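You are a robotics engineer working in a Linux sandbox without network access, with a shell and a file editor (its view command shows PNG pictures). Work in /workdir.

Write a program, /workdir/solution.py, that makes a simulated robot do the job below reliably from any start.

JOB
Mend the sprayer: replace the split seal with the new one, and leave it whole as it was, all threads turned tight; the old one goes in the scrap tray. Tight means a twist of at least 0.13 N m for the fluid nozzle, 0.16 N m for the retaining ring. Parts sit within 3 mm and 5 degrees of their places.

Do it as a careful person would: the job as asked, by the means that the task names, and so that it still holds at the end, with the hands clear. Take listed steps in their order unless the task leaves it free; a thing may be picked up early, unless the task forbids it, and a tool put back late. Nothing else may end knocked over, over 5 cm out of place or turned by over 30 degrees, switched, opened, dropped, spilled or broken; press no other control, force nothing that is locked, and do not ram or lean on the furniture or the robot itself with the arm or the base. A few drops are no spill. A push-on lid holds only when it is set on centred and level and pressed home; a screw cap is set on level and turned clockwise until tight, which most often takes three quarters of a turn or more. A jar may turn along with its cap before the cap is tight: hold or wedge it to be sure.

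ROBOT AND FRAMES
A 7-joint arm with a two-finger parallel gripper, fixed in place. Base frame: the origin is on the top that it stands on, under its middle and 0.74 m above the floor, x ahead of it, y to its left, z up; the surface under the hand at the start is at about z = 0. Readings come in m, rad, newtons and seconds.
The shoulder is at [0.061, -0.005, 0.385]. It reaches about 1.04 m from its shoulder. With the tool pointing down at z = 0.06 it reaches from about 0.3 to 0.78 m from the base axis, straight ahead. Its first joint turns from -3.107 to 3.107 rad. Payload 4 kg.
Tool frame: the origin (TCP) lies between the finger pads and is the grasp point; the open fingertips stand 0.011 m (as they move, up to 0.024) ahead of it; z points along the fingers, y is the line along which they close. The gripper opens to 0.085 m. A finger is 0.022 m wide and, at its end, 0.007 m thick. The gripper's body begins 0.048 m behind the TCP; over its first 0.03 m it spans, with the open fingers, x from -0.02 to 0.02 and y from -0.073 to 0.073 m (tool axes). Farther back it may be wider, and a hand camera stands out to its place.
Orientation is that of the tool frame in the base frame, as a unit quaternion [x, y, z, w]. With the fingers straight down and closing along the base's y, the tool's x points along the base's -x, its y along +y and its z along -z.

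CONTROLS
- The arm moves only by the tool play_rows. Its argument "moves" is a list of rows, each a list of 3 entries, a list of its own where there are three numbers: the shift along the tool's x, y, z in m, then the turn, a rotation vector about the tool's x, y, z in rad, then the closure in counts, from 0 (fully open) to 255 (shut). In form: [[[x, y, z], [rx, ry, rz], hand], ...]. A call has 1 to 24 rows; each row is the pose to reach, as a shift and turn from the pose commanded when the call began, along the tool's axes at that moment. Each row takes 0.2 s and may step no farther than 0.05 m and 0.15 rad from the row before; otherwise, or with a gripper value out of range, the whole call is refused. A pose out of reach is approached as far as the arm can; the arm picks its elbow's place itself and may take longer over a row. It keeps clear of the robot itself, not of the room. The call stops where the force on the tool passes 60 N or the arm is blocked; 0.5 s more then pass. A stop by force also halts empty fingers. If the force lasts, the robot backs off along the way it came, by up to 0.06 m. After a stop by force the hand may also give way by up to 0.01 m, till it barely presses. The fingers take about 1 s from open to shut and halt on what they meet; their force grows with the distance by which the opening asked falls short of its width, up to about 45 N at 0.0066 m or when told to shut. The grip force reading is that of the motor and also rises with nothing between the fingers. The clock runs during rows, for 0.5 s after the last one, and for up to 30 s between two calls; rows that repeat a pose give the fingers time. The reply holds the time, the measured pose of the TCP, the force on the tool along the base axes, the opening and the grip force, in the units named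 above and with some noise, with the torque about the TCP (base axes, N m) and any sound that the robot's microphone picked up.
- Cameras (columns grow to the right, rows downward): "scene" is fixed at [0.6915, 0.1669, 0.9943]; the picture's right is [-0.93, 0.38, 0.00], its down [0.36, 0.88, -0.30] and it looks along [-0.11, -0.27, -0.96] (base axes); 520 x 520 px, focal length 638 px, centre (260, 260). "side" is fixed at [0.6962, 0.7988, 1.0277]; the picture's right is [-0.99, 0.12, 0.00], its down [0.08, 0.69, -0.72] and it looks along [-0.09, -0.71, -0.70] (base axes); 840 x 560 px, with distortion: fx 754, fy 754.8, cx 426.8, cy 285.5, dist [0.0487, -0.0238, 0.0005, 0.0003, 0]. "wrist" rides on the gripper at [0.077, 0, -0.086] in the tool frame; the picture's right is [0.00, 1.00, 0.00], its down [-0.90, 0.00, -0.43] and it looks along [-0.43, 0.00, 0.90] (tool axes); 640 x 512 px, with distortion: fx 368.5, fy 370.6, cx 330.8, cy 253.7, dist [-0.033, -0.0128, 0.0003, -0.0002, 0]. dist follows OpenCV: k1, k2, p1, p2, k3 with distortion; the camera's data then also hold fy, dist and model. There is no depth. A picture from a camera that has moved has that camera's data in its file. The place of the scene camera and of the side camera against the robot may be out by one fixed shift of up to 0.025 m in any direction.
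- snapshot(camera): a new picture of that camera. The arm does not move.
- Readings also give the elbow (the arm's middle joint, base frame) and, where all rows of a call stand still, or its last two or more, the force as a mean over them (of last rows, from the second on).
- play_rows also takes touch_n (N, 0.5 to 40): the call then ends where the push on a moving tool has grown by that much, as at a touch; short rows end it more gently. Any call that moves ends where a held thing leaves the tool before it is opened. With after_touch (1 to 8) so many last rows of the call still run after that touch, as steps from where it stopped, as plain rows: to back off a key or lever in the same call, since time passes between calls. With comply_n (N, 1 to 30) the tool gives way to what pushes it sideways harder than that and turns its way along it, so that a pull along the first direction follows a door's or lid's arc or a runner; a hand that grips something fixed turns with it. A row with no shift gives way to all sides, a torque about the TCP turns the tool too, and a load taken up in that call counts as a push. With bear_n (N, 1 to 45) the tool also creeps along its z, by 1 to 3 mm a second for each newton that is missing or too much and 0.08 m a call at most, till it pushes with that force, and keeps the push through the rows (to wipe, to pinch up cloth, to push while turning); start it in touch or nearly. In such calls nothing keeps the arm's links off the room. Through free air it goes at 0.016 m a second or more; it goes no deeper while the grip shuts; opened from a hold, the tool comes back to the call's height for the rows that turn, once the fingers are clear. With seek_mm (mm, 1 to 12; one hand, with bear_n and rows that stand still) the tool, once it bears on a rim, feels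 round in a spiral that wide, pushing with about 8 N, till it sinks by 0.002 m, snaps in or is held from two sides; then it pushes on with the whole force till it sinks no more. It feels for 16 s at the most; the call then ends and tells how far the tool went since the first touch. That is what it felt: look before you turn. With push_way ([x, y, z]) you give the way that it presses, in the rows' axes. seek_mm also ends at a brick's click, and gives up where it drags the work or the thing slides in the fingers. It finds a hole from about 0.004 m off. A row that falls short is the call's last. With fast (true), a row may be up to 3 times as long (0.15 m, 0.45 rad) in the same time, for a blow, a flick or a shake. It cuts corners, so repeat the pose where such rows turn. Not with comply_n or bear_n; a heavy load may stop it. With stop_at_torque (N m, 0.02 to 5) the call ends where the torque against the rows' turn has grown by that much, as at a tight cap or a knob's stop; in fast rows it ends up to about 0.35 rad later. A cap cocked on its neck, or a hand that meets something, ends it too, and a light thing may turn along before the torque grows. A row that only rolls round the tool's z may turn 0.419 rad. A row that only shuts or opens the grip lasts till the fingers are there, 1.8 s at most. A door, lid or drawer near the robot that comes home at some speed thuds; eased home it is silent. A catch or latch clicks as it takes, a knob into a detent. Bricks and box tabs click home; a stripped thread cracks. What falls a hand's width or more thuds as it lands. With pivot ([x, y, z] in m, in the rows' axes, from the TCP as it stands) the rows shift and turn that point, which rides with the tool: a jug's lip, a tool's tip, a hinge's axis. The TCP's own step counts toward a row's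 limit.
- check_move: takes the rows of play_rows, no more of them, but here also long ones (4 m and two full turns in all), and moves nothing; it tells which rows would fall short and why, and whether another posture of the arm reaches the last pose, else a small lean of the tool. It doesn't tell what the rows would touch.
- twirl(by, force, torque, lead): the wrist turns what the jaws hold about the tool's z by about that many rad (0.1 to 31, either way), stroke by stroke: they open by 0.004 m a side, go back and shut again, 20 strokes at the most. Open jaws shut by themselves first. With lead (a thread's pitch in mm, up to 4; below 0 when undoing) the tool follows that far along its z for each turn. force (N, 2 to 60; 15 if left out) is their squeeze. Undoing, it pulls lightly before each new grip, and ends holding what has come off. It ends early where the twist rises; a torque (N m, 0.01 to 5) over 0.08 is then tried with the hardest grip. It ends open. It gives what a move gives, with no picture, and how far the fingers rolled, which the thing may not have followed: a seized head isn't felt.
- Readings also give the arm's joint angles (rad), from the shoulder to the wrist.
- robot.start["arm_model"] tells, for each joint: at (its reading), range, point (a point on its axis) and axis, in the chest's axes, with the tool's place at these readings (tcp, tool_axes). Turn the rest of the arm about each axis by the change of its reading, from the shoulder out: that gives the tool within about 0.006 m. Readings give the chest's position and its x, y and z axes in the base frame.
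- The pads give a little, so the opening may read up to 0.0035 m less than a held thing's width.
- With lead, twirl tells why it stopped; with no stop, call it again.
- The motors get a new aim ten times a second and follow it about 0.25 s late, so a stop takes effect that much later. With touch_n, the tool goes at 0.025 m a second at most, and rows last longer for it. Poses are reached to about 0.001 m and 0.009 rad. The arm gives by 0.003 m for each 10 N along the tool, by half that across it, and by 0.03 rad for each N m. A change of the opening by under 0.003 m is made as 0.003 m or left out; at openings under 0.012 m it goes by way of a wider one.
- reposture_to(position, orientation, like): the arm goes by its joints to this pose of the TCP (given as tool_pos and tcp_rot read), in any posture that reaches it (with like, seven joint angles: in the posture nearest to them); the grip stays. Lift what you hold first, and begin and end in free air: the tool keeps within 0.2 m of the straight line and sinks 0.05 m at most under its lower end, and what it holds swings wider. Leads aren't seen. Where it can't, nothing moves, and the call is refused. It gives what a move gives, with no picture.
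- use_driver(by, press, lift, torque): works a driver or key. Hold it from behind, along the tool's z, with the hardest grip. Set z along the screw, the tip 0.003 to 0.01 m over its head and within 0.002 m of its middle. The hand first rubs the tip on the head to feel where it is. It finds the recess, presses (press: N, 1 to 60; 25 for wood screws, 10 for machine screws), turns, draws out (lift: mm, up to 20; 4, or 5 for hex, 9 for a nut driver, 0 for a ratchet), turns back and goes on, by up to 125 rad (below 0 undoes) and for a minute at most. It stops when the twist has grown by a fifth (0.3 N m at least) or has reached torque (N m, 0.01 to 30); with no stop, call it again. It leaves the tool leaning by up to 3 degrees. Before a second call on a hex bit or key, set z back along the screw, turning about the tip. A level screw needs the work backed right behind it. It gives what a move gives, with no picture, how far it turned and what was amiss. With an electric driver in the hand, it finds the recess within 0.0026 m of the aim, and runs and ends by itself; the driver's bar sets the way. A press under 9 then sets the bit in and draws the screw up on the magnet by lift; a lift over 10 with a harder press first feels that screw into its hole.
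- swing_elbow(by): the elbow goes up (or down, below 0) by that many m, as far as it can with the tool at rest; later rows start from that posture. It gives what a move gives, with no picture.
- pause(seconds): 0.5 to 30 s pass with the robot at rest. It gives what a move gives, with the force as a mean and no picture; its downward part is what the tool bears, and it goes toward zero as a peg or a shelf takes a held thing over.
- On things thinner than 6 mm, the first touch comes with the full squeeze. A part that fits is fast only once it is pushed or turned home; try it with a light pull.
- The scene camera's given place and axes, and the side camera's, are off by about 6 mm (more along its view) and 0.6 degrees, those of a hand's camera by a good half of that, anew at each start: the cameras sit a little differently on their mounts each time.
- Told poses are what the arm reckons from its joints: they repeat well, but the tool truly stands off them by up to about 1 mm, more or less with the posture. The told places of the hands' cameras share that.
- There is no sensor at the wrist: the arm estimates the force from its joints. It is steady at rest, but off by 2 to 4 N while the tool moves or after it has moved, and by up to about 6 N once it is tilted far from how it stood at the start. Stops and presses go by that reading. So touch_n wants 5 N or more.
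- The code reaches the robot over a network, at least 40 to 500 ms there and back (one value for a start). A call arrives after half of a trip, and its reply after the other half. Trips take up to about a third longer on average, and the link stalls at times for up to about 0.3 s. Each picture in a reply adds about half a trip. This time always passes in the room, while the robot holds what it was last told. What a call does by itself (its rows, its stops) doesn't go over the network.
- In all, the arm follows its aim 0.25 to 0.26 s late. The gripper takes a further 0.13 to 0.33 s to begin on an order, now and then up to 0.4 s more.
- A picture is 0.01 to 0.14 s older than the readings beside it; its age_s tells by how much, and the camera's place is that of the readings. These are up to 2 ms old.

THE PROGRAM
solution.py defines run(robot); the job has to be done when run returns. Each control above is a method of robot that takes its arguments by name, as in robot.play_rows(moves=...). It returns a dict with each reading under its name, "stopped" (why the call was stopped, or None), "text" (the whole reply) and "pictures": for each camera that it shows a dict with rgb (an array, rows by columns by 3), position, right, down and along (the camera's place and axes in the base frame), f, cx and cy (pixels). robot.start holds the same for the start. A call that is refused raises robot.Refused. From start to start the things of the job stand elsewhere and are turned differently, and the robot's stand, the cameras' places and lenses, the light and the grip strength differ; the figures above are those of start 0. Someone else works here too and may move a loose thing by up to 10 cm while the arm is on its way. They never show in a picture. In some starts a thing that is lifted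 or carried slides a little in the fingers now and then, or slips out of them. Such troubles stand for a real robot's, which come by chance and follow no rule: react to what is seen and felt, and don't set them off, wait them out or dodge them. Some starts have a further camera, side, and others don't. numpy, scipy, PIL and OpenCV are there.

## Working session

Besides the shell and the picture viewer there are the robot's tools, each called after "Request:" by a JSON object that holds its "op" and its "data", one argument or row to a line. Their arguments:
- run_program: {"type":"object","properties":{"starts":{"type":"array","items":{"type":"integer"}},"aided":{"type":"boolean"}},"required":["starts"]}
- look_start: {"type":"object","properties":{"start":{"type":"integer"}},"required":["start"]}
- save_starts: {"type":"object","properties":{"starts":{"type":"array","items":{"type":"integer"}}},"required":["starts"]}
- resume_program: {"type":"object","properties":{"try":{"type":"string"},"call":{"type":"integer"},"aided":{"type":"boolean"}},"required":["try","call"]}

Start 0 reads:
clock: 0.0
tool_pos: [0.5203, -0.1573, 0.3782]
tcp_rot: [-0.001, 1.0, 0.0, 0.001]
ft_force: [0.0, 0.0, 0.0]
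torque: [0.0, 0.0, 0.0]
width: 0.0853
grasp_force: 0.1
joint angles: [0.183, 0.532, 0.864, 1.395, -0.403, 1.395, -2.461]
elbow: [0.276, 0.032, 0.7449]
chest position: [0.0001, -0.0001, 0.3848]
chest axes: [[1.0, 0.0004, 0.0], [-0.0004, 1.0, 0.0], [0.0, 0.0, 1.0]]
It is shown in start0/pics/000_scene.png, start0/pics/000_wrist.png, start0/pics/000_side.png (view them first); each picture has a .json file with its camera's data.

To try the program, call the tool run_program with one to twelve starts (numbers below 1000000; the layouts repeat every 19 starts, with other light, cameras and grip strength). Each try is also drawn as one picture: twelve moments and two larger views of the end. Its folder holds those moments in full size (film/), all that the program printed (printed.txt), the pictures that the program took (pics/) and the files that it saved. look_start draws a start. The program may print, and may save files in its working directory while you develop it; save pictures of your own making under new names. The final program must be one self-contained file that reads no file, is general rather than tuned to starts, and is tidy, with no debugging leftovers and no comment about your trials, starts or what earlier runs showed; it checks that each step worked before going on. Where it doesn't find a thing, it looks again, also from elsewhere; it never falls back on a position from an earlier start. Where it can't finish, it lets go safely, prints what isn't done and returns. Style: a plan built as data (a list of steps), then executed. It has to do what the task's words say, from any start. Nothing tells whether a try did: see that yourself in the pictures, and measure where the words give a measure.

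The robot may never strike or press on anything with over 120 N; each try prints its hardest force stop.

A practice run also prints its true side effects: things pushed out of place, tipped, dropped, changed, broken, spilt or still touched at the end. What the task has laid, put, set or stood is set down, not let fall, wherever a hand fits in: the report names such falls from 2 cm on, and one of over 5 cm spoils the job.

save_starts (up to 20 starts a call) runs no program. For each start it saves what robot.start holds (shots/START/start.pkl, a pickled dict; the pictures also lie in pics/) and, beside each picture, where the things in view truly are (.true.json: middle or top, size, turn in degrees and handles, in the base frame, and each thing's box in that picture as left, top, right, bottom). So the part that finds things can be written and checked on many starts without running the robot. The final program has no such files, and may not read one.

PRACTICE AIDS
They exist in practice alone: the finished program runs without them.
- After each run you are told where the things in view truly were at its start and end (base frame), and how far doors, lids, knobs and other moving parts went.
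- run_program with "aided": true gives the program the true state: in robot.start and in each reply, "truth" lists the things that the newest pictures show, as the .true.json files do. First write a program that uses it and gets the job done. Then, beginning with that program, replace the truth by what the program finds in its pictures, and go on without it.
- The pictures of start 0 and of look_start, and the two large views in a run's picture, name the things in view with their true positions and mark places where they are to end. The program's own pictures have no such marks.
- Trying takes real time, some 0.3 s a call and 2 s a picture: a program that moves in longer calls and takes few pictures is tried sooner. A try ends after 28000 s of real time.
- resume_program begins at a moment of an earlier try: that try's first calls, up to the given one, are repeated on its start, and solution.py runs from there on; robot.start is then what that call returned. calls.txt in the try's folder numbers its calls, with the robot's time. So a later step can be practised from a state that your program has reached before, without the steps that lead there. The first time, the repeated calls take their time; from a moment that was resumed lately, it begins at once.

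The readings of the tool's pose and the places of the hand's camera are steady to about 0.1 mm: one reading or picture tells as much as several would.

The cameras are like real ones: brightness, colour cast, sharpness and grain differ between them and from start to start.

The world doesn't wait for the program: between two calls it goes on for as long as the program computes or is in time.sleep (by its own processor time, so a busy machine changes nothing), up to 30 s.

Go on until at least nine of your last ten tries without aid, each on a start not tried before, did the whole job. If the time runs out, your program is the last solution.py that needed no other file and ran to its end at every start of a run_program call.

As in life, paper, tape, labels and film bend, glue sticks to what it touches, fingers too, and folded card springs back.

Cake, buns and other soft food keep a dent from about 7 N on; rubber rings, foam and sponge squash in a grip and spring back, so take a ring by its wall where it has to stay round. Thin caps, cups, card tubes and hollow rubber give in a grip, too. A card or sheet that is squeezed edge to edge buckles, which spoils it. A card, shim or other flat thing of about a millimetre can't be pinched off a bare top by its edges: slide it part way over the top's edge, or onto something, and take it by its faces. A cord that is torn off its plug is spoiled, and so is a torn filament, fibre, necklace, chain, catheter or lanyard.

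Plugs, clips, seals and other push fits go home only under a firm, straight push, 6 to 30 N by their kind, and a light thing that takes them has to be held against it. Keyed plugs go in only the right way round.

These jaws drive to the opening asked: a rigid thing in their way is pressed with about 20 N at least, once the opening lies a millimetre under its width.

```bash
cd /workdir; ls -laR . | head -50; cat start0/pics/*.json; nproc; free -g; python3 -V
```

```text
.:
total 16
drwxr-xr-x  4 agent agent 4096 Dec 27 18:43 .
drwxr-xr-x 22 root  root  4096 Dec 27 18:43 ..
drwxr-xr-x  2 agent agent 4096 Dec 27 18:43 pics
drwxr-xr-x  3 agent agent 4096 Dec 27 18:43 start0

./pics:
total 8
drwxr-xr-x 2 agent agent 4096 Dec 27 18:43 .
drwxr-xr-x 4 agent agent 4096 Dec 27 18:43 ..

./start0:
total 12
drwxr-xr-x 3 agent agent 4096 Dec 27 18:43 .
drwxr-xr-x 4 agent agent 4096 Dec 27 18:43 ..
drwxr-xr-x 2 agent agent 4096 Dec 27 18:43 pics

./start0/pics:
total 1372
drwxr-xr-x 2 agent agent   4096 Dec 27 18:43 .
drwxr-xr-x 3 agent agent   4096 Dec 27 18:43 ..
-rw-r--r-- 1 agent agent    198 Jan  1  1970 000_scene.json
-rw-r--r-- 1 agent agent 362177 Jan  1  1970 000_scene.png
-rw-r--r-- 1 agent agent    274 Jan  1  1970 000_side.json
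-rw-r--r-- 1 agent agent 638975 Jan  1  1970 000_side.png
-rw-r--r-- 1 agent agent    272 Jan  1  1970 000_wrist.json
-rw-r--r-- 1 agent agent 379249 Jan  1  1970 000_wrist.png
{"position": [0.6915, 0.1669, 0.9943], "right": [-0.9262, 0.3771, 0.0], "down": [0.3602, 0.8848, -0.2956], "along": [-0.1114, -0.2738, -0.9553], "f": 638.0, "cx": 260.0, "cy": 260.0, "age_s": 0.066}{"position": [0.6962, 0.7988, 1.0277], "right": [-0.9926, 0.1216, 0.0], "down": [0.0848, 0.6919, -0.717], "along": [-0.0872, -0.7117, -0.697], "f": 754.0, "cx": 426.8, "cy": 285.5, "fy": 754.8, "dist": [0.0487, -0.0238, 0.0005, 0.0003, 0], "model": "radial", "age_s": 0.071}{"position": [0.4442, -0.158, 0.4651], "right": [-0.001, 1.0, 0.0007], "down": [0.9034, 0.0006, 0.4287], "along": [0.4287, 0.001, -0.9034], "f": 368.5, "cx": 330.8, "cy": 253.7, "fy": 370.6, "dist": [-0.033, -0.0128, 0.0003, -0.0002, 0], "model": "radial", "age_s": 0.048}2
               total        used        free      shared  buff/cache   available
Mem:               3           0           3           0           0           3
Swap:              0           0           0
Python 3.13.15
```

View /workdir/start0/pics/000_scene.png

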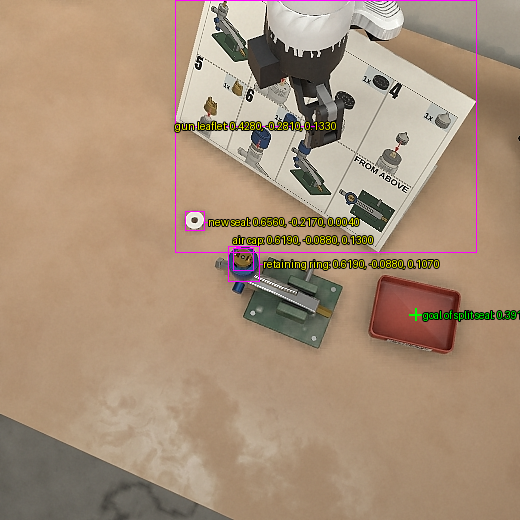

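View /workdir/start0/pics/000_wrist.png

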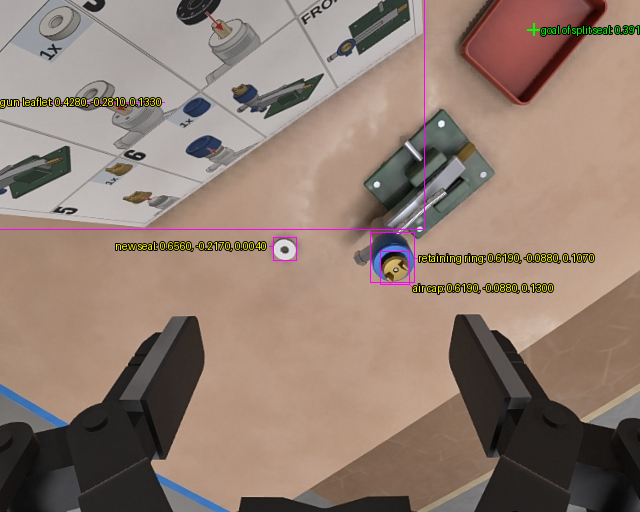

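View /workdir/start0/pics/000_side.png

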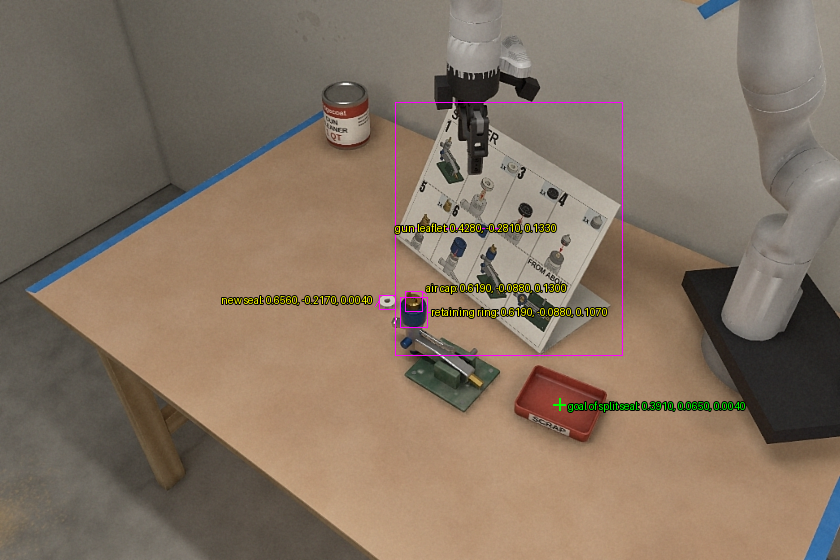

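Request:
{"op": "save_starts", "data": {
  "starts": [0,1,2,3,4,5,6,7,8,9,10,11,12,13,14,15,16,17,18]
}}

```text
shots/0: start.pkl, pics/000_scene.true.json, pics/000_wrist.true.json, pics/000_side.true.json
shots/1: start.pkl, pics/000_scene.true.json, pics/000_wrist.true.json, pics/000_side.true.json
shots/2: start.pkl, pics/000_scene.true.json, pics/000_wrist.true.json, pics/000_side.true.json
shots/3: start.pkl, pics/000_scene.true.json, pics/000_wrist.true.json, pics/000_side.true.json
shots/4: start.pkl, pics/000_scene.true.json, pics/000_wrist.true.json, pics/000_side.true.json
shots/5: start.pkl, pics/000_scene.true.json, pics/000_wrist.true.json, pics/000_side.true.json
shots/6: start.pkl, pics/000_scene.true.json, pics/000_wrist.true.json, pics/000_side.true.json
shots/7: start.pkl, pics/000_scene.true.json, pics/000_wrist.true.json, pics/000_side.true.json
shots/8: start.pkl, pics/000_scene.true.json, pics/000_wrist.true.json, pics/000_side.true.json
shots/9: start.pkl, pics/000_scene.true.json, pics/000_wrist.true.json, pics/000_side.true.json
shots/10: start.pkl, pics/000_scene.true.json, pics/000_wrist.true.json, pics/000_side.true.json
shots/11: start.pkl, pics/000_scene.true.json, pics/000_wrist.true.json, pics/000_side.true.json
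shots/12: start.pkl, pics/000_scene.true.json, pics/000_wrist.true.json, pics/000_side.true.json
shots/13: start.pkl, pics/000_scene.true.json, pics/000_wrist.true.json, pics/000_side.true.json
shots/14: start.pkl, pics/000_scene.true.json, pics/000_wrist.true.json, pics/000_side.true.json
shots/15: start.pkl, pics/000_scene.true.json, pics/000_wrist.true.json, pics/000_side.true.json
shots/16: start.pkl, pics/000_scene.true.json, pics/000_wrist.true.json, pics/000_side.true.json
shots/17: start.pkl, pics/000_scene.true.json, pics/000_wrist.true.json, pics/000_side.true.json
shots/18: start.pkl, pics/000_scene.true.json, pics/000_wrist.true.json, pics/000_side.true.json
```

```bash
cd /workdir; ls -R shots/0; for f in shots/0/pics/*.true.json; do echo $f; cat $f; echo; done; python3 -c "
import pickle
s=pickle.load(open('shots/0/start.pkl','rb'))
for k,v in s.items():
    if k=='pictures':
        for c,p in v.items(): print(c,{a:(b if a!='rgb' else b.shape) for a,b in p.items()})
    else: print(k,v)
"; pip list 2>/dev/null
```

```text
shots/0:
pics
start.pkl

shots/0/pics:
000_scene.json
000_scene.png
000_scene.true.json
000_side.json
000_side.png
000_side.true.json
000_wrist.json
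000_wrist.png
000_wrist.true.json
shots/0/pics/000_scene.true.json
{"time_s": 0.0, "things": [{"name": "new seal", "centre": [0.656, -0.217, 0.004], "size": [0.031, 0.031, 0.008], "yaw": -150.0, "tilt": 0, "foot_top_z": [0.0, 0.008], "box": [185, 211, 204, 230]}, {"name": "air cap", "centre": [0.619, -0.088, 0.13], "size": [0.033, 0.033, 0.031], "yaw": 135.0, "tilt": 0, "foot_top_z": [0.115, 0.146], "box": [233, 248, 253, 270]}, {"name": "retaining ring", "centre": [0.619, -0.088, 0.107], "size": [0.045, 0.045, 0.033], "yaw": 135.0, "tilt": 0, "foot_top_z": [0.09, 0.123], "box": [228, 246, 259, 281]}, {"name": "gun scrap", "top": [0.391, 0.065, 0.004], "size": [0.124, 0.094], "yaw": 144.0}, {"name": "gun leaflet", "centre": [0.428, -0.281, 0.133], "size": [0.42, 0.193, 0.265], "yaw": 123.0, "tilt": 0, "foot_top_z": [0.0, 0.265], "box": [175, 0, 476, 252]}]}
shots/0/pics/000_side.true.json
{"time_s": 0.0, "things": [{"name": "new seal", "centre": [0.656, -0.217, 0.004], "size": [0.031, 0.031, 0.008], "yaw": -150.0, "tilt": 0, "foot_top_z": [0.0, 0.008], "box": [379, 295, 395, 309]}, {"name": "air cap", "centre": [0.619, -0.088, 0.13], "size": [0.033, 0.033, 0.031], "yaw": 135.0, "tilt": 0, "foot_top_z": [0.115, 0.146], "box": [405, 291, 422, 311]}, {"name": "retaining ring", "centre": [0.619, -0.088, 0.107], "size": [0.045, 0.045, 0.033], "yaw": 135.0, "tilt": 0, "foot_top_z": [0.09, 0.123], "box": [400, 297, 427, 327]}, {"name": "gun scrap", "top": [0.391, 0.065, 0.004], "size": [0.124, 0.094], "yaw": 144.0}, {"name": "gun leaflet", "centre": [0.428, -0.281, 0.133], "size": [0.42, 0.193, 0.265], "yaw": 123.0, "tilt": 0, "foot_top_z": [0.0, 0.265], "box": [395, 102, 622, 355]}]}
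shots/0/pics/000_wrist.true.json
{"time_s": 0.0, "things": [{"name": "new seal", "centre": [0.656, -0.217, 0.004], "size": [0.031, 0.031, 0.008], "yaw": -150.0, "tilt": 0, "foot_top_z": [0.0, 0.008], "box": [273, 237, 296, 260]}, {"name": "air cap", "centre": [0.619, -0.088, 0.13], "size": [0.033, 0.033, 0.031], "yaw": 135.0, "tilt": 0, "foot_top_z": [0.115, 0.146], "box": [380, 251, 409, 284]}, {"name": "retaining ring", "centre": [0.619, -0.088, 0.107], "size": [0.045, 0.045, 0.033], "yaw": 135.0, "tilt": 0, "foot_top_z": [0.09, 0.123], "box": [370, 232, 414, 282]}, {"name": "gun scrap", "top": [0.391, 0.065, 0.004], "size": [0.124, 0.094], "yaw": 144.0}, {"name": "gun leaflet", "centre": [0.428, -0.281, 0.133], "size": [0.42, 0.193, 0.265], "yaw": 123.0, "tilt": 0, "foot_top_z": [0.0, 0.265], "box": [-15, -28, 424, 229]}]}
stopped None
text clock: 0.0
tool_pos: [0.5203, -0.1573, 0.3782]
tcp_rot: [-0.001, 1.0, 0.0, 0.001]
ft_force: [0.0, 0.0, 0.0]
torque: [0.0, 0.0, 0.0]
width: 0.0853
grasp_force: 0.1
joint angles: [0.183, 0.532, 0.864, 1.395, -0.403, 1.395, -2.461]
elbow: [0.276, 0.032, 0.7449]
chest position: [0.0001, -0.0001, 0.3848]
chest axes: [[1.0, 0.0004, 0.0], [-0.0004, 1.0, 0.0], [0.0, 0.0, 1.0]]
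clock 0.0
tool_pos [0.5203, -0.1573, 0.3782]
tcp_rot [-0.001, 1.0, 0.0, 0.001]
ft_force [0.0, 0.0, 0.0]
torque [0.0, 0.0, 0.0]
width 0.0853
grasp_force 0.1
joint angles [0.183, 0.532, 0.864, 1.395, -0.403, 1.395, -2.461]
elbow [0.276, 0.032, 0.7449]
chest position [0.0001, -0.0001, 0.3848]
chest axes [[1.0, 0.0004, 0.0], [-0.0004, 1.0, 0.0], [0.0, 0.0, 1.0]]
scene {'position': array([0.6915, 0.1669, 0.9943]), 'right': array([-0.9262,  0.3771,  0.    ]), 'down': array([ 0.3602,  0.8848, -0.2956]), 'along': array([-0.1114, -0.2738, -0.9553]), 'f': 638.0, 'cx': 260.0, 'cy': 260.0, 'age_s': 0.066, 'rgb': (520, 520, 3)}
wrist {'position': array([ 0.4442, -0.158 ,  0.4651]), 'right': array([-1.e-03,  1.e+00,  7.e-04]), 'down': array([9.034e-01, 6.000e-04, 4.287e-01]), 'along': array([ 0.4287,  0.001 , -0.9034]), 'f': 368.5, 'cx': 330.8, 'cy': 253.7, 'fy': 370.6, 'dist': array([-0.033 , -0.0128,  0.0003, -0.0002,  0.    ]), 'model': 'radial', 'age_s': 0.048, 'rgb': (512, 640, 3)}
side {'position': array([0.6962, 0.7988, 1.0277]), 'right': array([-0.9926,  0.1216,  0.    ]), 'down': array([ 0.0848,  0.6919, -0.717 ]), 'along': array([-0.0872, -0.7117, -0.697 ]), 'f': 754.0, 'cx': 426.8, 'cy': 285.5, 'fy': 754.8, 'dist': array([ 0.0487, -0.0238,  0.0005,  0.0003,  0.    ]), 'model': 'radial', 'age_s': 0.071, 'rgb': (560, 840, 3)}
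arm_model {'at': [0.18361, 0.53267, 0.86341, 1.39434, -0.403, 1.39504, -2.46161], 'range': [[-3.05433, 3.05433], [-2.19911, 2.19911], [-3.05433, 3.05433], [0.03491, 2.53073], [-3.05433, 3.05433], [-2.04204, 2.04204], [-3.05433, 3.05433]], 'point': [[0.06, 0.0, -0.1283], [0.061, -0.0053, 0.0], [0.1672, 0.008, 0.1813], [0.2756, 0.0323, 0.36], [0.4386, -0.0918, 0.3214], [0.5199, -0.1572, 0.303], [0.5202, -0.1572, 0.1356]], 'axis': [[0.0, 0.0, 1.0], [-0.1826, 0.9832, 0.0], [-0.4993, -0.0927, -0.8615], [0.5251, 0.7585, -0.386], [-0.7662, 0.6188, 0.1736], [0.6283, 0.778, 0.0002], [-0.001, 0.0006, 1.0]], 'slides': [False, False, False, False, False, False, False], 'tcp': [0.5203, -0.1573, -0.0065], 'tool_axes': [[-1.0, -0.0007, -0.001], [-0.0007, 1.0, -0.0006], [0.001, -0.0006, -1.0]]}
```

```bash
cd /workdir; mkdir -p v; cat > mont.py <<'E'
import sys,cv2,numpy as np
def mont(ims,cols,size=None):
    if size: ims=[cv2.resize(i,size,interpolation=cv2.INTER_AREA if i.shape[1]>size[0] else cv2.INTER_CUBIC) for i in ims]
    h=max(i.shape[0] for i in ims);w=max(i.shape[1] for i in ims)
    rows=(len(ims)+cols-1)//cols
    o=np.zeros((rows*h,cols*w,3),np.uint8)
    for k,i in enumerate(ims):
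        o[k//cols*h:k//cols*h+i.shape[0],k%cols*w:k%cols*w+i.shape[1]]=i
    return o
E
python3 -c "
from mont import *
for cam,sz in (('scene',(380,380)),('wrist',(380,304)),('side',(390,260))):
    ims=[]
    for s in range(19):
        i=cv2.imread(f'shots/{s}/pics/000_{cam}.png'); cv2.putText(i,str(s),(10,40),0,1.3,(0,255,255),3); ims.append(i)
    cv2.imwrite(f'v/all_{cam}.png',mont(ims,5,sz))
"
```

```text
(no output)
```

View /workdir/v/all_scene.png

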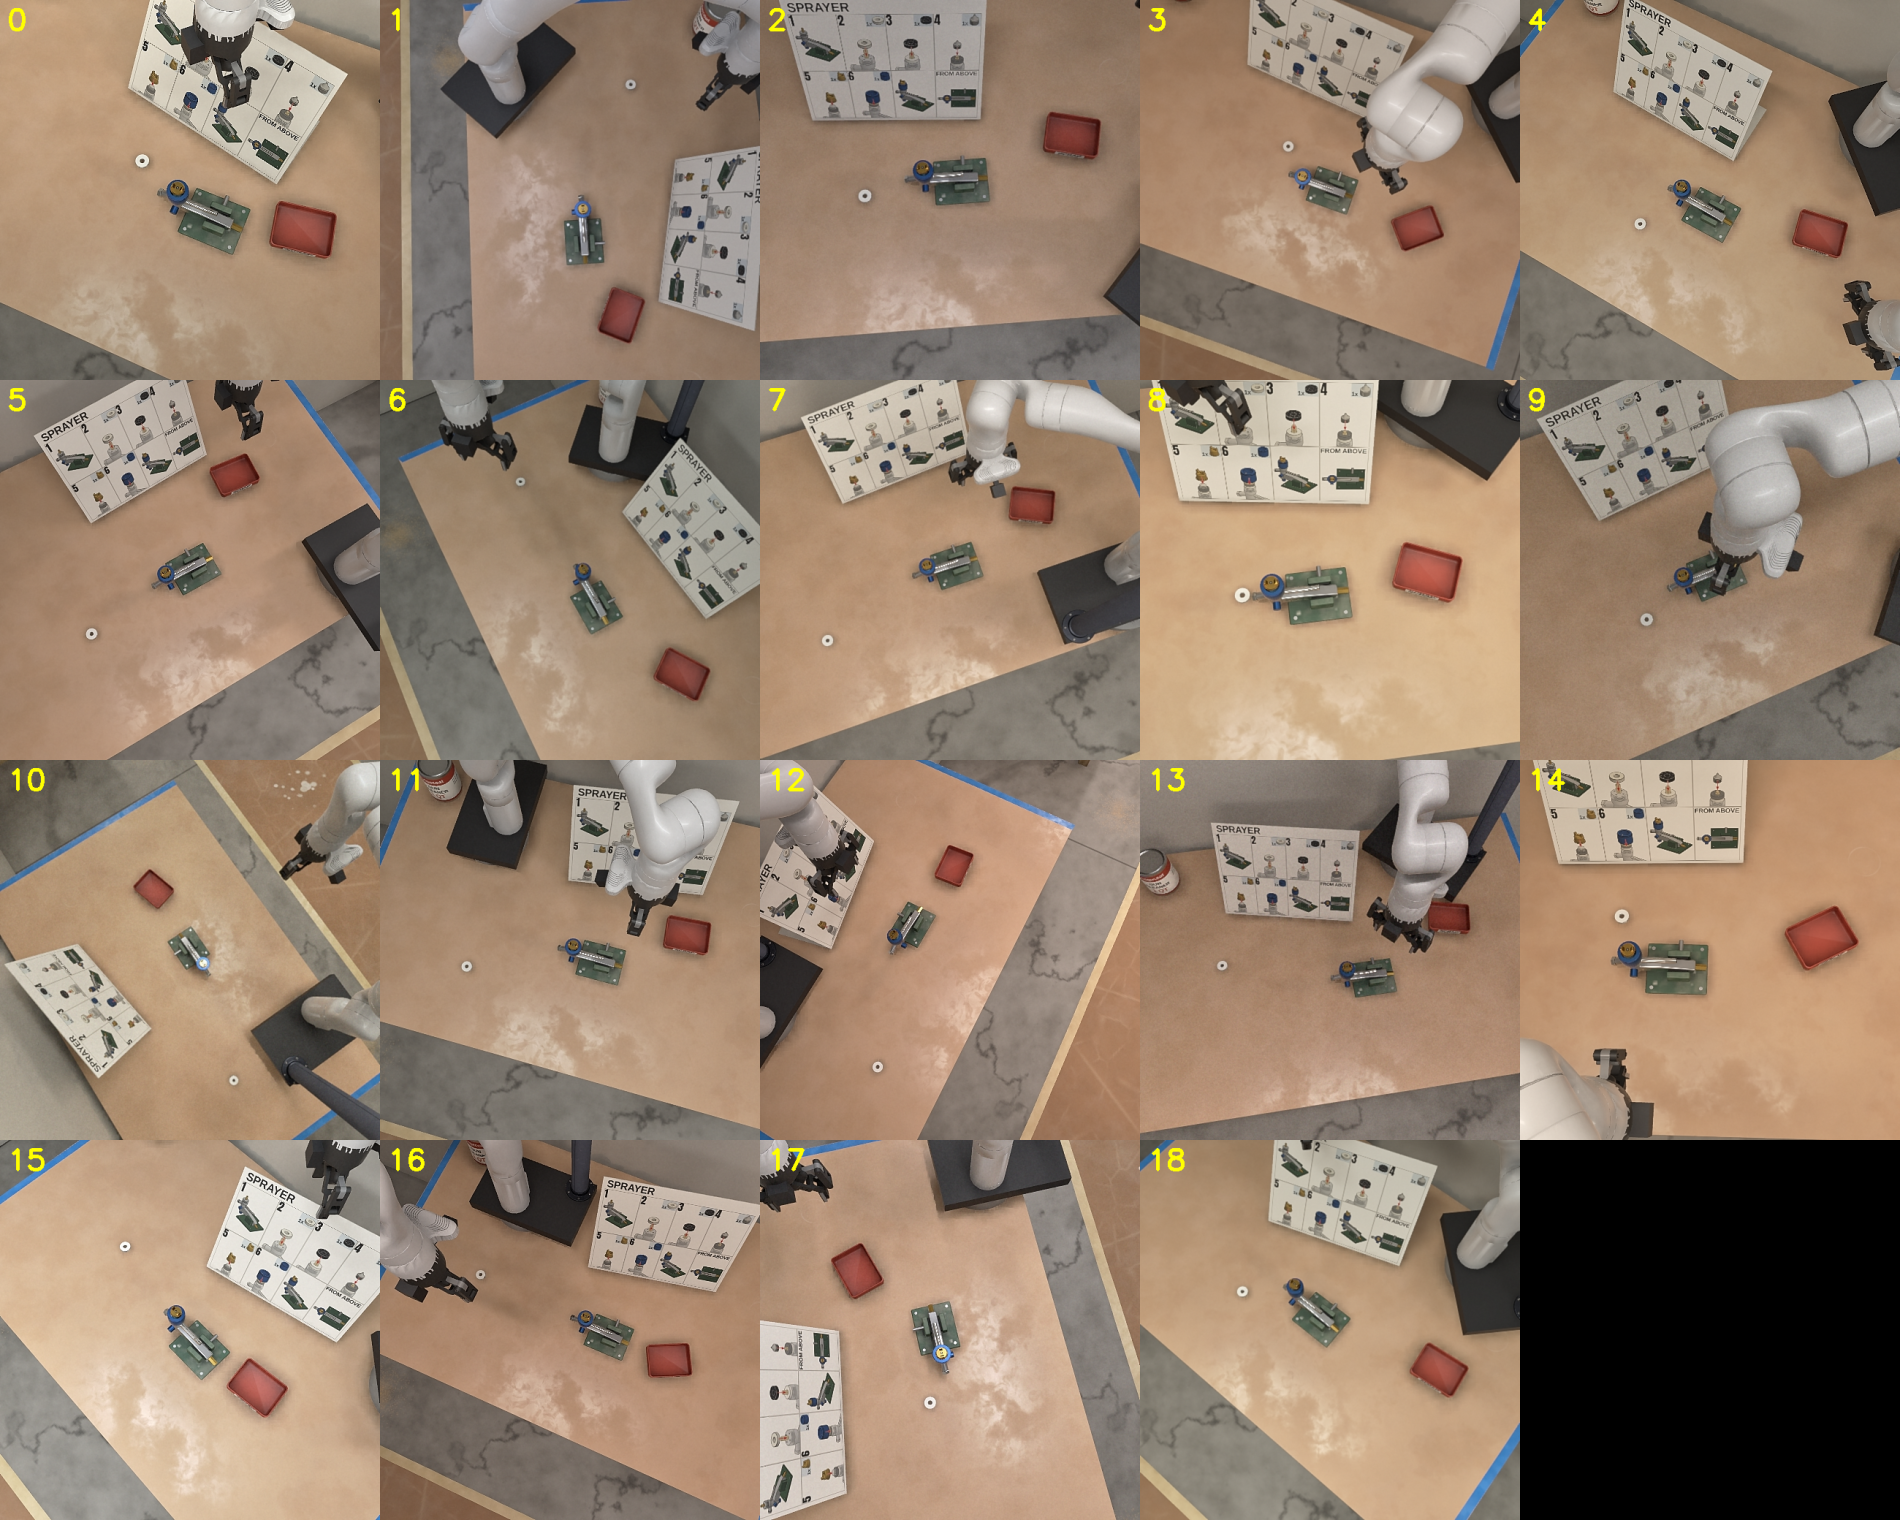

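View /workdir/v/all_wrist.png

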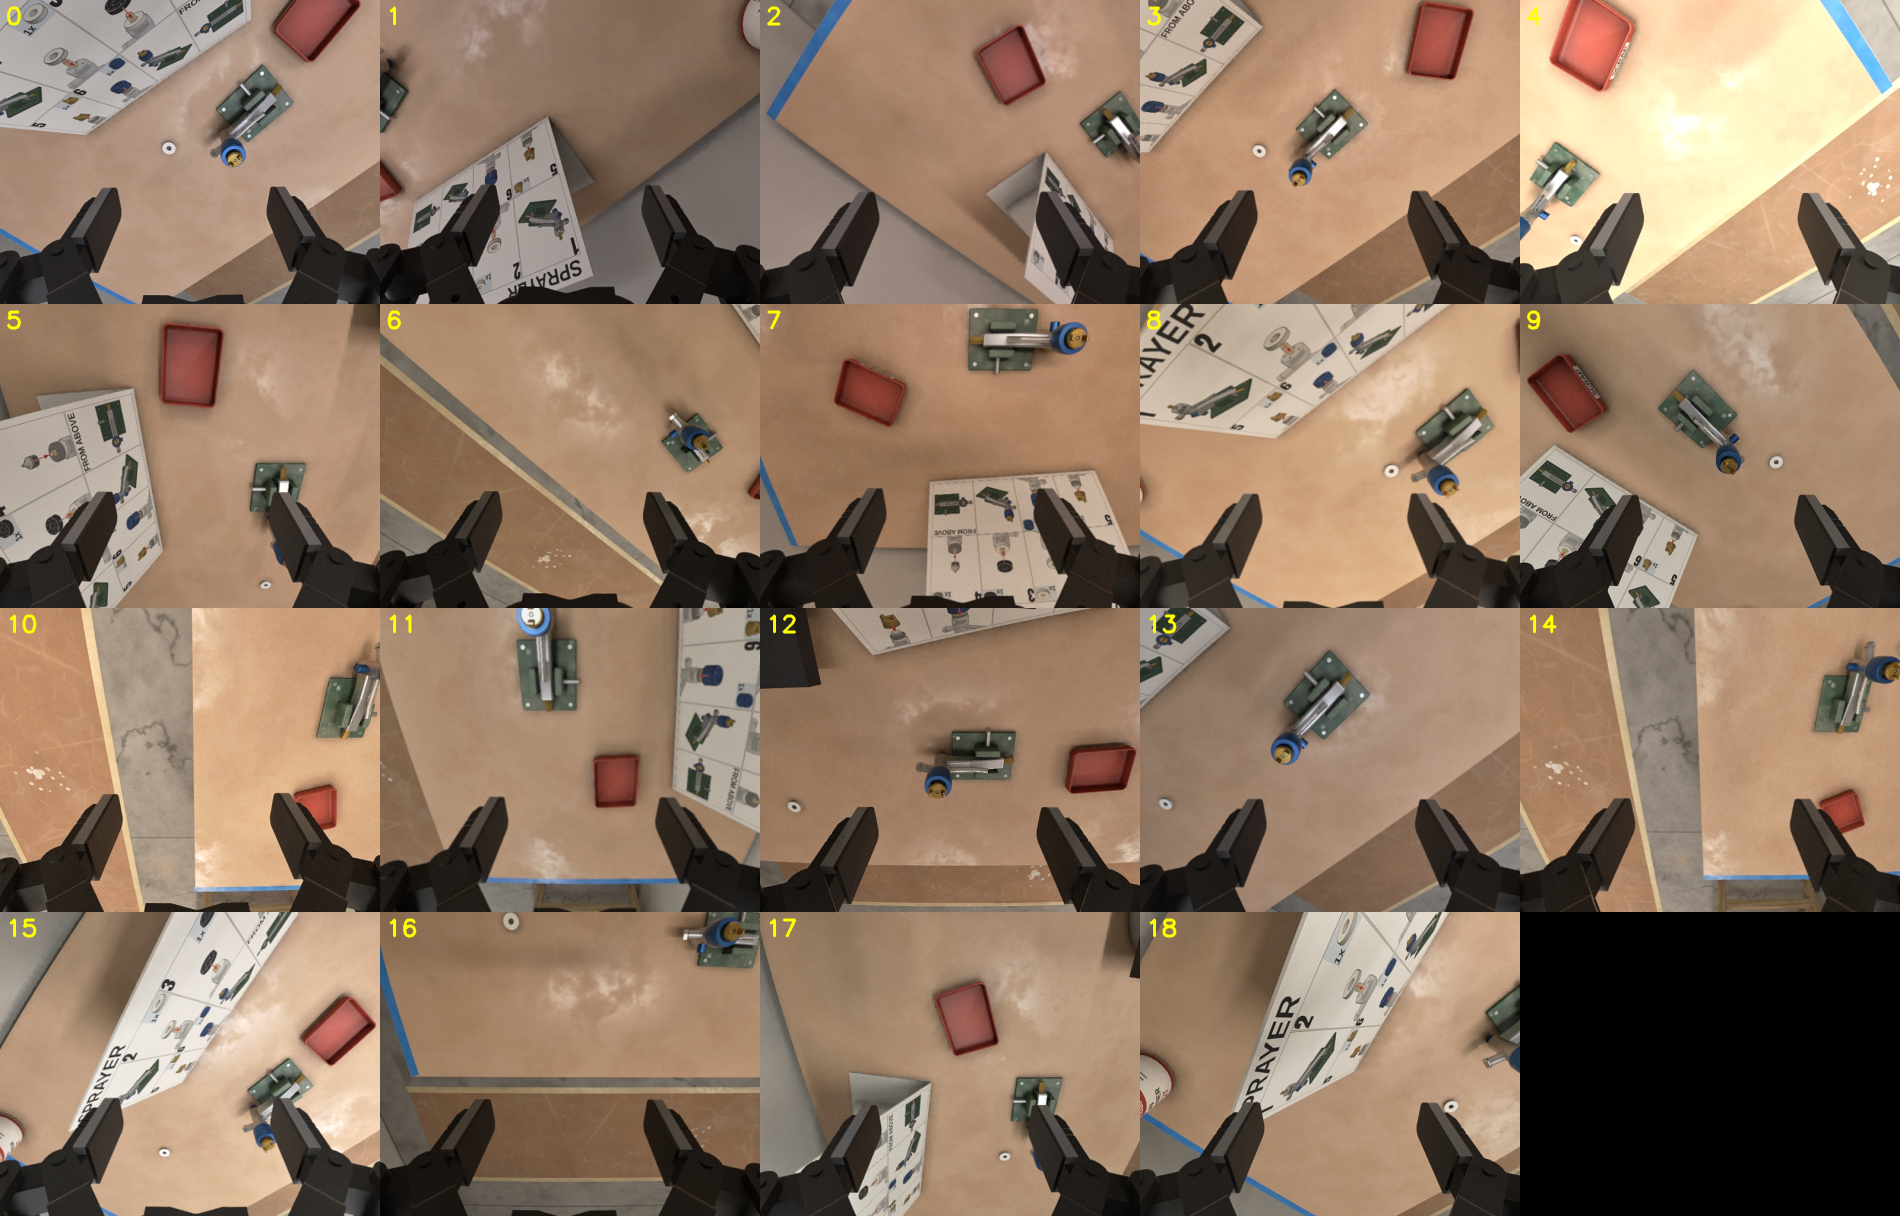

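```bash
cd /workdir; cat > base.py <<'E'
import numpy as np, cv2, pickle
from scipy.spatial.transform import Rotation as Rot

def down(yaw):
    """fingers down, tool x at yaw+180 deg"""
    return Rot.from_euler('z', yaw) * Rot.from_quat([0, 1, 0, 0])

class Arm:
    def __init__(s, robot):
        s.r = robot; s.last = robot.start
        s.p = np.array(robot.start['tool_pos']); s.R = Rot.from_quat(robot.start['tcp_rot'])
        s.hand = 0; s.n = 0
    def note(s, rep, tag=''):
        s.last = rep
        print(tag, 't', rep['clock'], 'p', rep['tool_pos'], 'q', rep['tcp_rot'], 'F', rep['ft_force'], 'T', rep['torque'], 'w', rep['width'], 'g', rep['grasp_force'], 'j', rep['joint angles'], 'stop', rep['stopped'])
        return rep
    def sync(s):
        s.p = np.array(s.last['tool_pos']); s.R = Rot.from_quat(s.last['tcp_rot'])
    def go(s, p=None, R=None, hand=None, step=0.04, rstep=0.14, hold=0, **kw):
        p = s.p if p is None else np.array(p, float); R = s.R if R is None else R
        if hand is not None: s.hand = hand
        while True:
            d = s.R.inv().apply(p - s.p); rv = (s.R.inv() * R).as_rotvec()
            n = max(1, int(np.ceil(max(np.linalg.norm(d) / step, np.linalg.norm(rv) / rstep))))
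            m = min(n, 24 - hold)
            rows = [[list(map(float, d * k / n)), list(map(float, rv * k / n)), int(s.hand)] for k in range(1, m + 1)]
            if m == n: rows += [rows[-1]] * hold
            rep = s.note(s.r.play_rows(moves=rows, **kw), 'go')
            if rep['stopped']:
                s.sync(); return rep
            s.p = s.p + s.R.apply(d * m / n); s.R = s.R * Rot.from_rotvec(rv * m / n)
            if m == n: return rep
    def snap(s, name, cam='wrist'):
        rep = s.r.snapshot(camera=cam)
        pic = rep['pictures'][cam]
        cv2.imwrite(f'{name}.png', pic['rgb'][..., ::-1])
        pickle.dump(rep, open(f'{name}.pkl', 'wb'))
        return rep
E
cat > ex1.py <<'E'
def look_pose(target, dirn, dist, up=(0,0,1)):
    # camera looks along dirn
    a=np.array(dirn,float);a/=np.linalg.norm(a)
    r=np.cross(a,up); r/=np.linalg.norm(r); d=np.cross(a,r)
    Cw=np.stack([r,d,a],1); Ct=np.stack([[0,1,0],[-0.9034,0,-0.4287],[-0.4287,0,0.9034]],1)
    R=Rot.from_matrix(Cw@Ct.T)
    return np.array(target)-a*dist-R.apply([0.077,0,-0.086]),R
def run(robot):
    A=Arm(robot)
    print(robot.start.get('truth'))
    c=np.array([0.428,-0.281,0.133]); yaw=np.radians(123)
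    u=np.array([np.cos(yaw),np.sin(yaw),0]); n=np.array([np.sin(yaw),-np.cos(yaw),0])
    A.go([0.55,-0.15,0.40])
    for k,(o,dz,dist) in enumerate([(0,0,0.36),(-0.1,0.06,0.22),(0.0,0.06,0.22),(0.1,0.06,0.22),(0.1,-0.05,0.24),(0,-0.05,0.24),(-0.1,-0.05,0.24)]):
        p,R=look_pose(c+u*o+np.array([0,0,dz])-n*dz*0.9,-n*0.6+np.array([0,0,-0.8]),dist)
        print(p)
        if k==0:
            rep=A.note(robot.reposture_to(position=list(p),orientation=list(R.as_quat())),'rep'); A.sync(); print(rep['text']); print(rep.keys(), rep['pictures'].keys())
        rep=A.go(p,R); print(rep['text'], rep['pictures'].keys())
        A.snap(f'leaf{k}')
E
cat base.py ex1.py > solution.py
```

```text
(no output)
```

Request:
{"op": "run_program", "data": {
  "starts": [0],
  "aided": true
}}

```text
start 0: the program crashed; ended at 2 s after 2 calls; force stops 0; side effects: none; picture: runs/002_start0/film.png
truly, at the start (base frame, m): new seal middle [0.656, -0.217, 0.004], turned -150.0 degrees; air cap middle [0.619, -0.088, 0.13], turned 135.0 degrees; retaining ring middle [0.619, -0.088, 0.107], turned 135.0 degrees; gun scrap top [0.391, 0.065, 0.004], turned 144.0 degrees; gun leaflet middle [0.428, -0.281, 0.133], turned 123.0 degrees
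truly, at the end (base frame, m): new seal middle [0.656, -0.217, 0.004], turned -150.0 degrees; air cap middle [0.619, -0.088, 0.13], turned 135.0 degrees; retaining ring middle [0.619, -0.088, 0.107], turned 135.0 degrees; gun scrap top [0.391, 0.065, 0.004], turned 144.0 degrees; gun leaflet middle [0.428, -0.281, 0.133], turned 123.0 degrees
[{'name': 'new seal', 'centre': [0.656, -0.217, 0.004], 'size': [0.031, 0.031, 0.008], 'yaw': -150.0, 'tilt': 0, 'foot_top_z': [0.0, 0.008]}, {'name': 'air cap', 'centre': [0.619, -0.088, 0.13], 'size': [0.033, 0.033, 0.031], 'yaw': 135.0, 'tilt': 0, 'foot_top_z': [0.115, 0.146]}, {'name': 'retaining ring', 'centre': [0.619, -0.088, 0.107], 'size': [0.045, 0.045, 0.033], 'yaw': 135.0, 'tilt': 0, 'foot_top_z': [0.09, 0.123]}, {'name': 'gun scrap', 'top': [0.391, 0.065, 0.004], 'size': [0.124, 0.094], 'yaw': 144.0}, {'name': 'gun leaflet', 'centre': [0.428, -0.281, 0.133], 'size': [0.42, 0.193, 0.265], 'yaw': 123.0, 'tilt': 0, 'foot_top_z': [0.0, 0.265]}]
go t 1.4 p [0.5498, -0.15, 0.3999] q [-0.001, 1.0, 0.0, 0.001] F [-0.7, 1.5, 0.6] T [-0.22, -0.12, 0.06] w 0.0853 g 0.1 j [0.162, 0.581, 0.852, 1.239, -0.426, 1.499, -2.508] stop None
[ 0.57538108 -0.18528961  0.31281742]
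Traceback (most recent call last):
  File "solution.py", line 56, in run
    rep=A.note(robot.reposture_to(position=list(p),orientation=list(R.as_quat())),'rep'); A.sync(); print(rep['text']); print(rep.keys(), rep['pictures'].keys())
               ~~~~~~~~~~~~~~~~~~^^^^^^^^^^^^^^^^^^^^^^^^^^^^^^^^^^^^^^^^^^^^^^^^
Refused: it found no way there; nothing moved
```

```bash
cd /workdir; cat > ex1.py <<'E'
def look_pose(target, dirn, dist, up=(0,0,1)):
    # camera looks along dirn
    a=np.array(dirn,float);a/=np.linalg.norm(a)
    r=np.cross(a,up); r/=np.linalg.norm(r); d=np.cross(a,r)
    Cw=np.stack([r,d,a],1); Ct=np.stack([[0,1,0],[-0.9034,0,-0.4287],[-0.4287,0,0.9034]],1)
    R=Rot.from_matrix(Cw@Ct.T)
    return np.array(target)-a*dist-R.apply([0.077,0,-0.086]),R
def run(robot):
    A=Arm(robot)
    c=np.array([0.743, 0.057,0.133]); yaw=np.radians(-58)
    u=np.array([np.cos(yaw),np.sin(yaw),0]); n=np.array([np.sin(yaw),-np.cos(yaw),0])
    rep=robot.check_move(moves=[[[0,0,0],[0,0,3.0],0],[[0,0,0],[0,0,-3.0],0],[[-0.6,0,0],[0,0,0],0]]); print(rep)
    for k,(o,dz,dist) in enumerate([(0,0,0.33),(-0.1,0.05,0.2),(0.0,0.05,0.2),(0.1,0.05,0.2),(0.1,-0.05,0.2),(0,-0.05,0.2),(-0.1,-0.05,0.2)]):
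        p,R=look_pose(c+u*o+np.array([0,0,dz])-n*dz*0.7,-n*0.75+np.array([0,0,-0.6]),dist)
        print(p)
        rep=A.go(p,R); print(rep['text'], rep['pictures'].keys())
        A.snap(f'leaf{k}')
E
cat base.py ex1.py > solution.py
```

```text
(no output)
```

Request:
{"op": "run_program", "data": {
  "starts": [1],
  "aided": true
}}

```text
start 1: the program ran to its end; ended at 17 s after 15 calls; force stops 0; side effects: gun air cap is still touched; picture: runs/003_start1/film.png
truly, at the start (base frame, m): new seal middle [0.296, 0.276, 0.004], turned -133.0 degrees; air cap middle [0.442, -0.124, 0.13], turned -45.0 degrees; retaining ring middle [0.442, -0.124, 0.107], turned -45.0 degrees; gun scrap top [0.715, -0.27, 0.004], turned -70.0 degrees; gun leaflet middle [0.743, 0.057, 0.133], turned -58.0 degrees
truly, at the end (base frame, m): new seal middle [0.296, 0.276, 0.004], turned -133.0 degrees; air cap middle [0.441, -0.123, 0.13], turned -44.0 degrees; retaining ring middle [0.442, -0.124, 0.107], turned -45.0 degrees; gun scrap top [0.715, -0.27, 0.004], turned -70.0 degrees; gun leaflet middle [0.743, 0.057, 0.133], turned -58.0 degrees; scrap tray middle [0.715, -0.27, 0.013], turned -70.0 degrees
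 T [-0.18, 0.63, 0.11] w 0.0851 g 0.2 j [-1.286, 1.864, -1.237, 1.663, -0.271, 0.098, 2.201] stop None
clock: 13.3
tool_pos: [0.69, -0.0946, 0.1137]
tcp_rot: [0.754, 0.216, 0.596, -0.171]
ft_force: [0.8, 1.1, 1.9]
torque: [-0.18, 0.63, 0.11]
width: 0.0851
grasp_force: 0.2
joint angles: [-1.286, 1.864, -1.237, 1.663, -0.271, 0.098, 2.201]
elbow: [0.1639, -0.3911, 0.269]
joints allow a turn about the tool's z of: [6.109, -2.269]
chest position: [-0.0, -0.0003, 0.3849]
chest axes: [[1.0, 0.0, 0.0], [0.0, 1.0, 0.0], [0.0, 0.0, 1.0]] dict_keys([])
[ 0.63686634 -0.00931967  0.11325041]
go t 15.2 p [0.6536, -0.0362, 0.1158] q [0.753, 0.217, 0.598, -0.169] F [0.6, 0.1, 2.2] T [-0.21, 0.49, 0.12] w 0.0851 g 0.0 j [-1.319, 1.962, -1.26, 1.871, -0.201, -0.12, 2.229] stop stopped in row 3: the arm was blocked (hand on something outside); the commanded pose is now the measured one
clock: 15.2
tool_pos: [0.6536, -0.0362, 0.1158]
tcp_rot: [0.753, 0.217, 0.598, -0.169]
ft_force: [0.6, 0.1, 2.2]
torque: [-0.21, 0.49, 0.12]
width: 0.0851
grasp_force: 0.0
joint angles: [-1.319, 1.962, -1.26, 1.871, -0.201, -0.12, 2.229]
elbow: [0.148, -0.3811, 0.2301]
joints allow a turn about the tool's z of: [6.283, -3.665]
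the wrist leant on something, up to 21 N
chest position: [-0.0, -0.0003, 0.3849]
chest axes: [[1.0, 0.0, 0.0], [0.0, 1.0, 0.0], [0.0, 0.0, 1.0]]
stops so far: 1
stopped in row 3: the arm was blocked (hand on something outside); the commanded pose is now the measured one dict_keys([])
[0.58387441 0.07548514 0.11325041]
go t 16.8 p [0.6547, -0.0441, 0.1215] q [0.755, 0.208, 0.605, -0.144] F [1.0, 0.5, 1.9] T [-0.23, 0.62, 0.0] w 0.0851 g 0.0 j [-1.333, 1.983, -1.283, 1.908, -0.157, -0.195, 2.222] stop stopped in row 3: the arm was blocked (hand on something outside); the commanded pose is now the measured one
clock: 16.8
tool_pos: [0.6547, -0.0441, 0.1215]
tcp_rot: [0.755, 0.208, 0.605, -0.144]
ft_force: [1.0, 0.5, 1.9]
torque: [-0.23, 0.62, 0.0]
width: 0.0851
grasp_force: 0.0
joint angles: [-1.333, 1.983, -1.283, 1.908, -0.157, -0.195, 2.222]
elbow: [0.1418, -0.3789, 0.2221]
joints allow a turn about the tool's z of: [6.109, -3.665]
the wrist leant on something, up to 59 N
chest position: [-0.0001, -0.0002, 0.3849]
chest axes: [[1.0, 0.0001, 0.0], [-0.0001, 1.0, 0.0], [0.0, 0.0, 1.0]]
hardest press of base, trunk or arm so far: 56 N
stops so far: 2
stopped in row 3: the arm was blocked (hand on something outside); the commanded pose is now the measured one dict_keys([])
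```

```bash
cd /workdir; ls runs/003_start1 runs/003_start1/*/; head -c 2500 runs/003_start1/printed.txt; cat runs/003_start1/calls.txt | cut -c1-200; python3 -c "
from mont import *
d='runs/003_start1/'
import glob
fs=sorted(glob.glob(d+'**/leaf*.png',recursive=True));print(fs)
cv2.imwrite('v/leaf.png',mont([cv2.imread(f) for f in fs[:6]],3))"
```

```text
runs/003_start1:
calls.txt
film
film.png
leaf0.pkl
leaf0.png
leaf1.pkl
leaf1.png
leaf2.pkl
leaf2.png
leaf3.pkl
leaf3.png
leaf4.pkl
leaf4.png
leaf5.pkl
leaf5.png
leaf6.pkl
leaf6.png
pics
printed.txt
solution.py

runs/003_start1/film/:
00_0s.png
01_0s.png
02_5s.png
03_5s.png
04_5s.png
05_11s.png
06_11s.png
07_17s.png
08_17s.png
09_17s.png
10_17s.png
11_17s.png

runs/003_start1/pics/:
000_scene.json
000_scene.png
000_side.json
000_side.png
000_wrist.json
000_wrist.png
004_wrist.json
004_wrist.png
006_wrist.json
006_wrist.png
008_wrist.json
008_wrist.png
011_wrist.json
011_wrist.png
013_wrist.json
013_wrist.png
015_wrist.json
015_wrist.png
018_wrist.json
018_wrist.png
{'stopped': None, 'text': 'would fall short: row 2, 3 (row 2: joint 6, 7 at its end (1 is at the shoulder); short by 0.001 m and 1.641 rad; no clear posture reaches the last pose from here)', 'would fall short': 'row 2, 3 (row 2: joint 6, 7 at its end (1 is at the shoulder); short by 0.001 m and 1.641 rad; no clear posture reaches the last pose from here)', 'truth': [{'name': 'new seal', 'centre': [0.296, 0.276, 0.004], 'size': [0.031, 0.031, 0.008], 'yaw': -133.0, 'tilt': 0, 'foot_top_z': [0.0, 0.008]}, {'name': 'air cap', 'centre': [0.442, -0.124, 0.13], 'size': [0.033, 0.033, 0.031], 'yaw': -45.0, 'tilt': 0, 'foot_top_z': [0.115, 0.146]}, {'name': 'retaining ring', 'centre': [0.442, -0.124, 0.107], 'size': [0.045, 0.045, 0.033], 'yaw': -45.0, 'tilt': 0,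 'foot_top_z': [0.09, 0.123]}, {'name': 'gun scrap', 'top': [0.715, -0.27, 0.004], 'size': [0.124, 0.094], 'yaw': -70.0}, {'name': 'gun leaflet', 'centre': [0.743, 0.057, 0.133], 'size': [0.42, 0.193, 0.265], 'yaw': -58.0, 'tilt': 0, 'foot_top_z': [0.0, 0.265]}], 'pictures': {}}
[ 0.58046016 -0.04456616  0.24446076]
go t 5.5 p [0.5813, -0.0444, 0.2446] q [0.754, 0.216, 0.595, -0.172] F [0.0, 1.3, 2.2] T [-0.3, 0.56, -0.05] w 0.0851 g 0.1 j [-1.475, 1.873, -1.531, 2.187, -0.946, -0.4, 2.779] stop None
clock: 5.5
tool_pos: [0.5813, -0.0444, 0.2446]
tcp_rot: [0.754, 0.216, 0.595, -0.172]
ft_force: [0.0, 1.3, 2.2]
torque: [-0.3, 0.56, -0.05]
width: 0.0851
grasp_force: 0.1
joint angles: [-1.475, 1.873, -1.531, 2.187, -0.946, -0.4, 2.779]
elbow: [0.0871, -0.4031, 0.266]
joints allow a turn about the tool's z of: [6.109, -2.793]
chest position: [-0.0, -0.0003, 0.3849]
chest axes: [[1.0, 0.0, 0.0], [0.0, 1.0, 0.0], [0.0, 0.0, 1.0]] dict_keys([])
[0.64323778 0.11257949 0.21325041]
go t 7.6 p [0.644, 0.1129, 0.2136] q [0.755, 0.217, 0.595, -0.172] F [0.0, 0.0, 2.1] T [-0.1, 0.33, 0.02] w 0.0851 g 0.0 j [-0.983, 1.965, -1.497, 2.173, -0.201, -0.728, 2.114] stop None
clock: 7.6
tool_pos: [0.644, 0.1129, 0.2136]
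tcp_rot: [0.755, 0.217, 0.595, -0.172]
ft_force: [0.0, 0.0, 2.1]
torque: [-0.1, 0.33, 0.02]
width: 0.0851
grasp_force: 0.0
joint angles: [-0.983, 1.965, -1.497, 2.173, -0.201, -0.728, 2.114]
elbow: [0.2681, -0.331, 0.229]
joints allow a turn about the tool's z of: [5.585, -5.061]
chest position: [-0.0, -0.0003, 0.3849]
chest axes: [[1.0, 0.0, 0.0], [0.0, 1.0, 0.0], [0.0, 0.0, 1.0]] dict_keys([])
[0.69622971 0.02777468 0.21325041]
go t 9.4 p [0.696, 0.0278, 0.2142] q [0.755, 0.217, 0.595, -0.173] F [0.0, 1.2, 21 0.2 s check_move
2 5.5 s play_rows
3 5.8 s snapshot
4 7.6 s play_rows
5 7.9 s snapshot
6 9.4 s play_rows
7 9.7 s snapshot
8 11.2 s play_rows
9 11.5 s snapshot
10 13.3 s play_rows
11 13.6 s snapshot
12 15.2 s play_rows
13 15.4 s snapshot
14 16.8 s play_rows
15 17.1 s snapshot
['runs/003_start1/leaf0.png', 'runs/003_start1/leaf1.png', 'runs/003_start1/leaf2.png', 'runs/003_start1/leaf3.png', 'runs/003_start1/leaf4.png', 'runs/003_start1/leaf5.png', 'runs/003_start1/leaf6.png']
```

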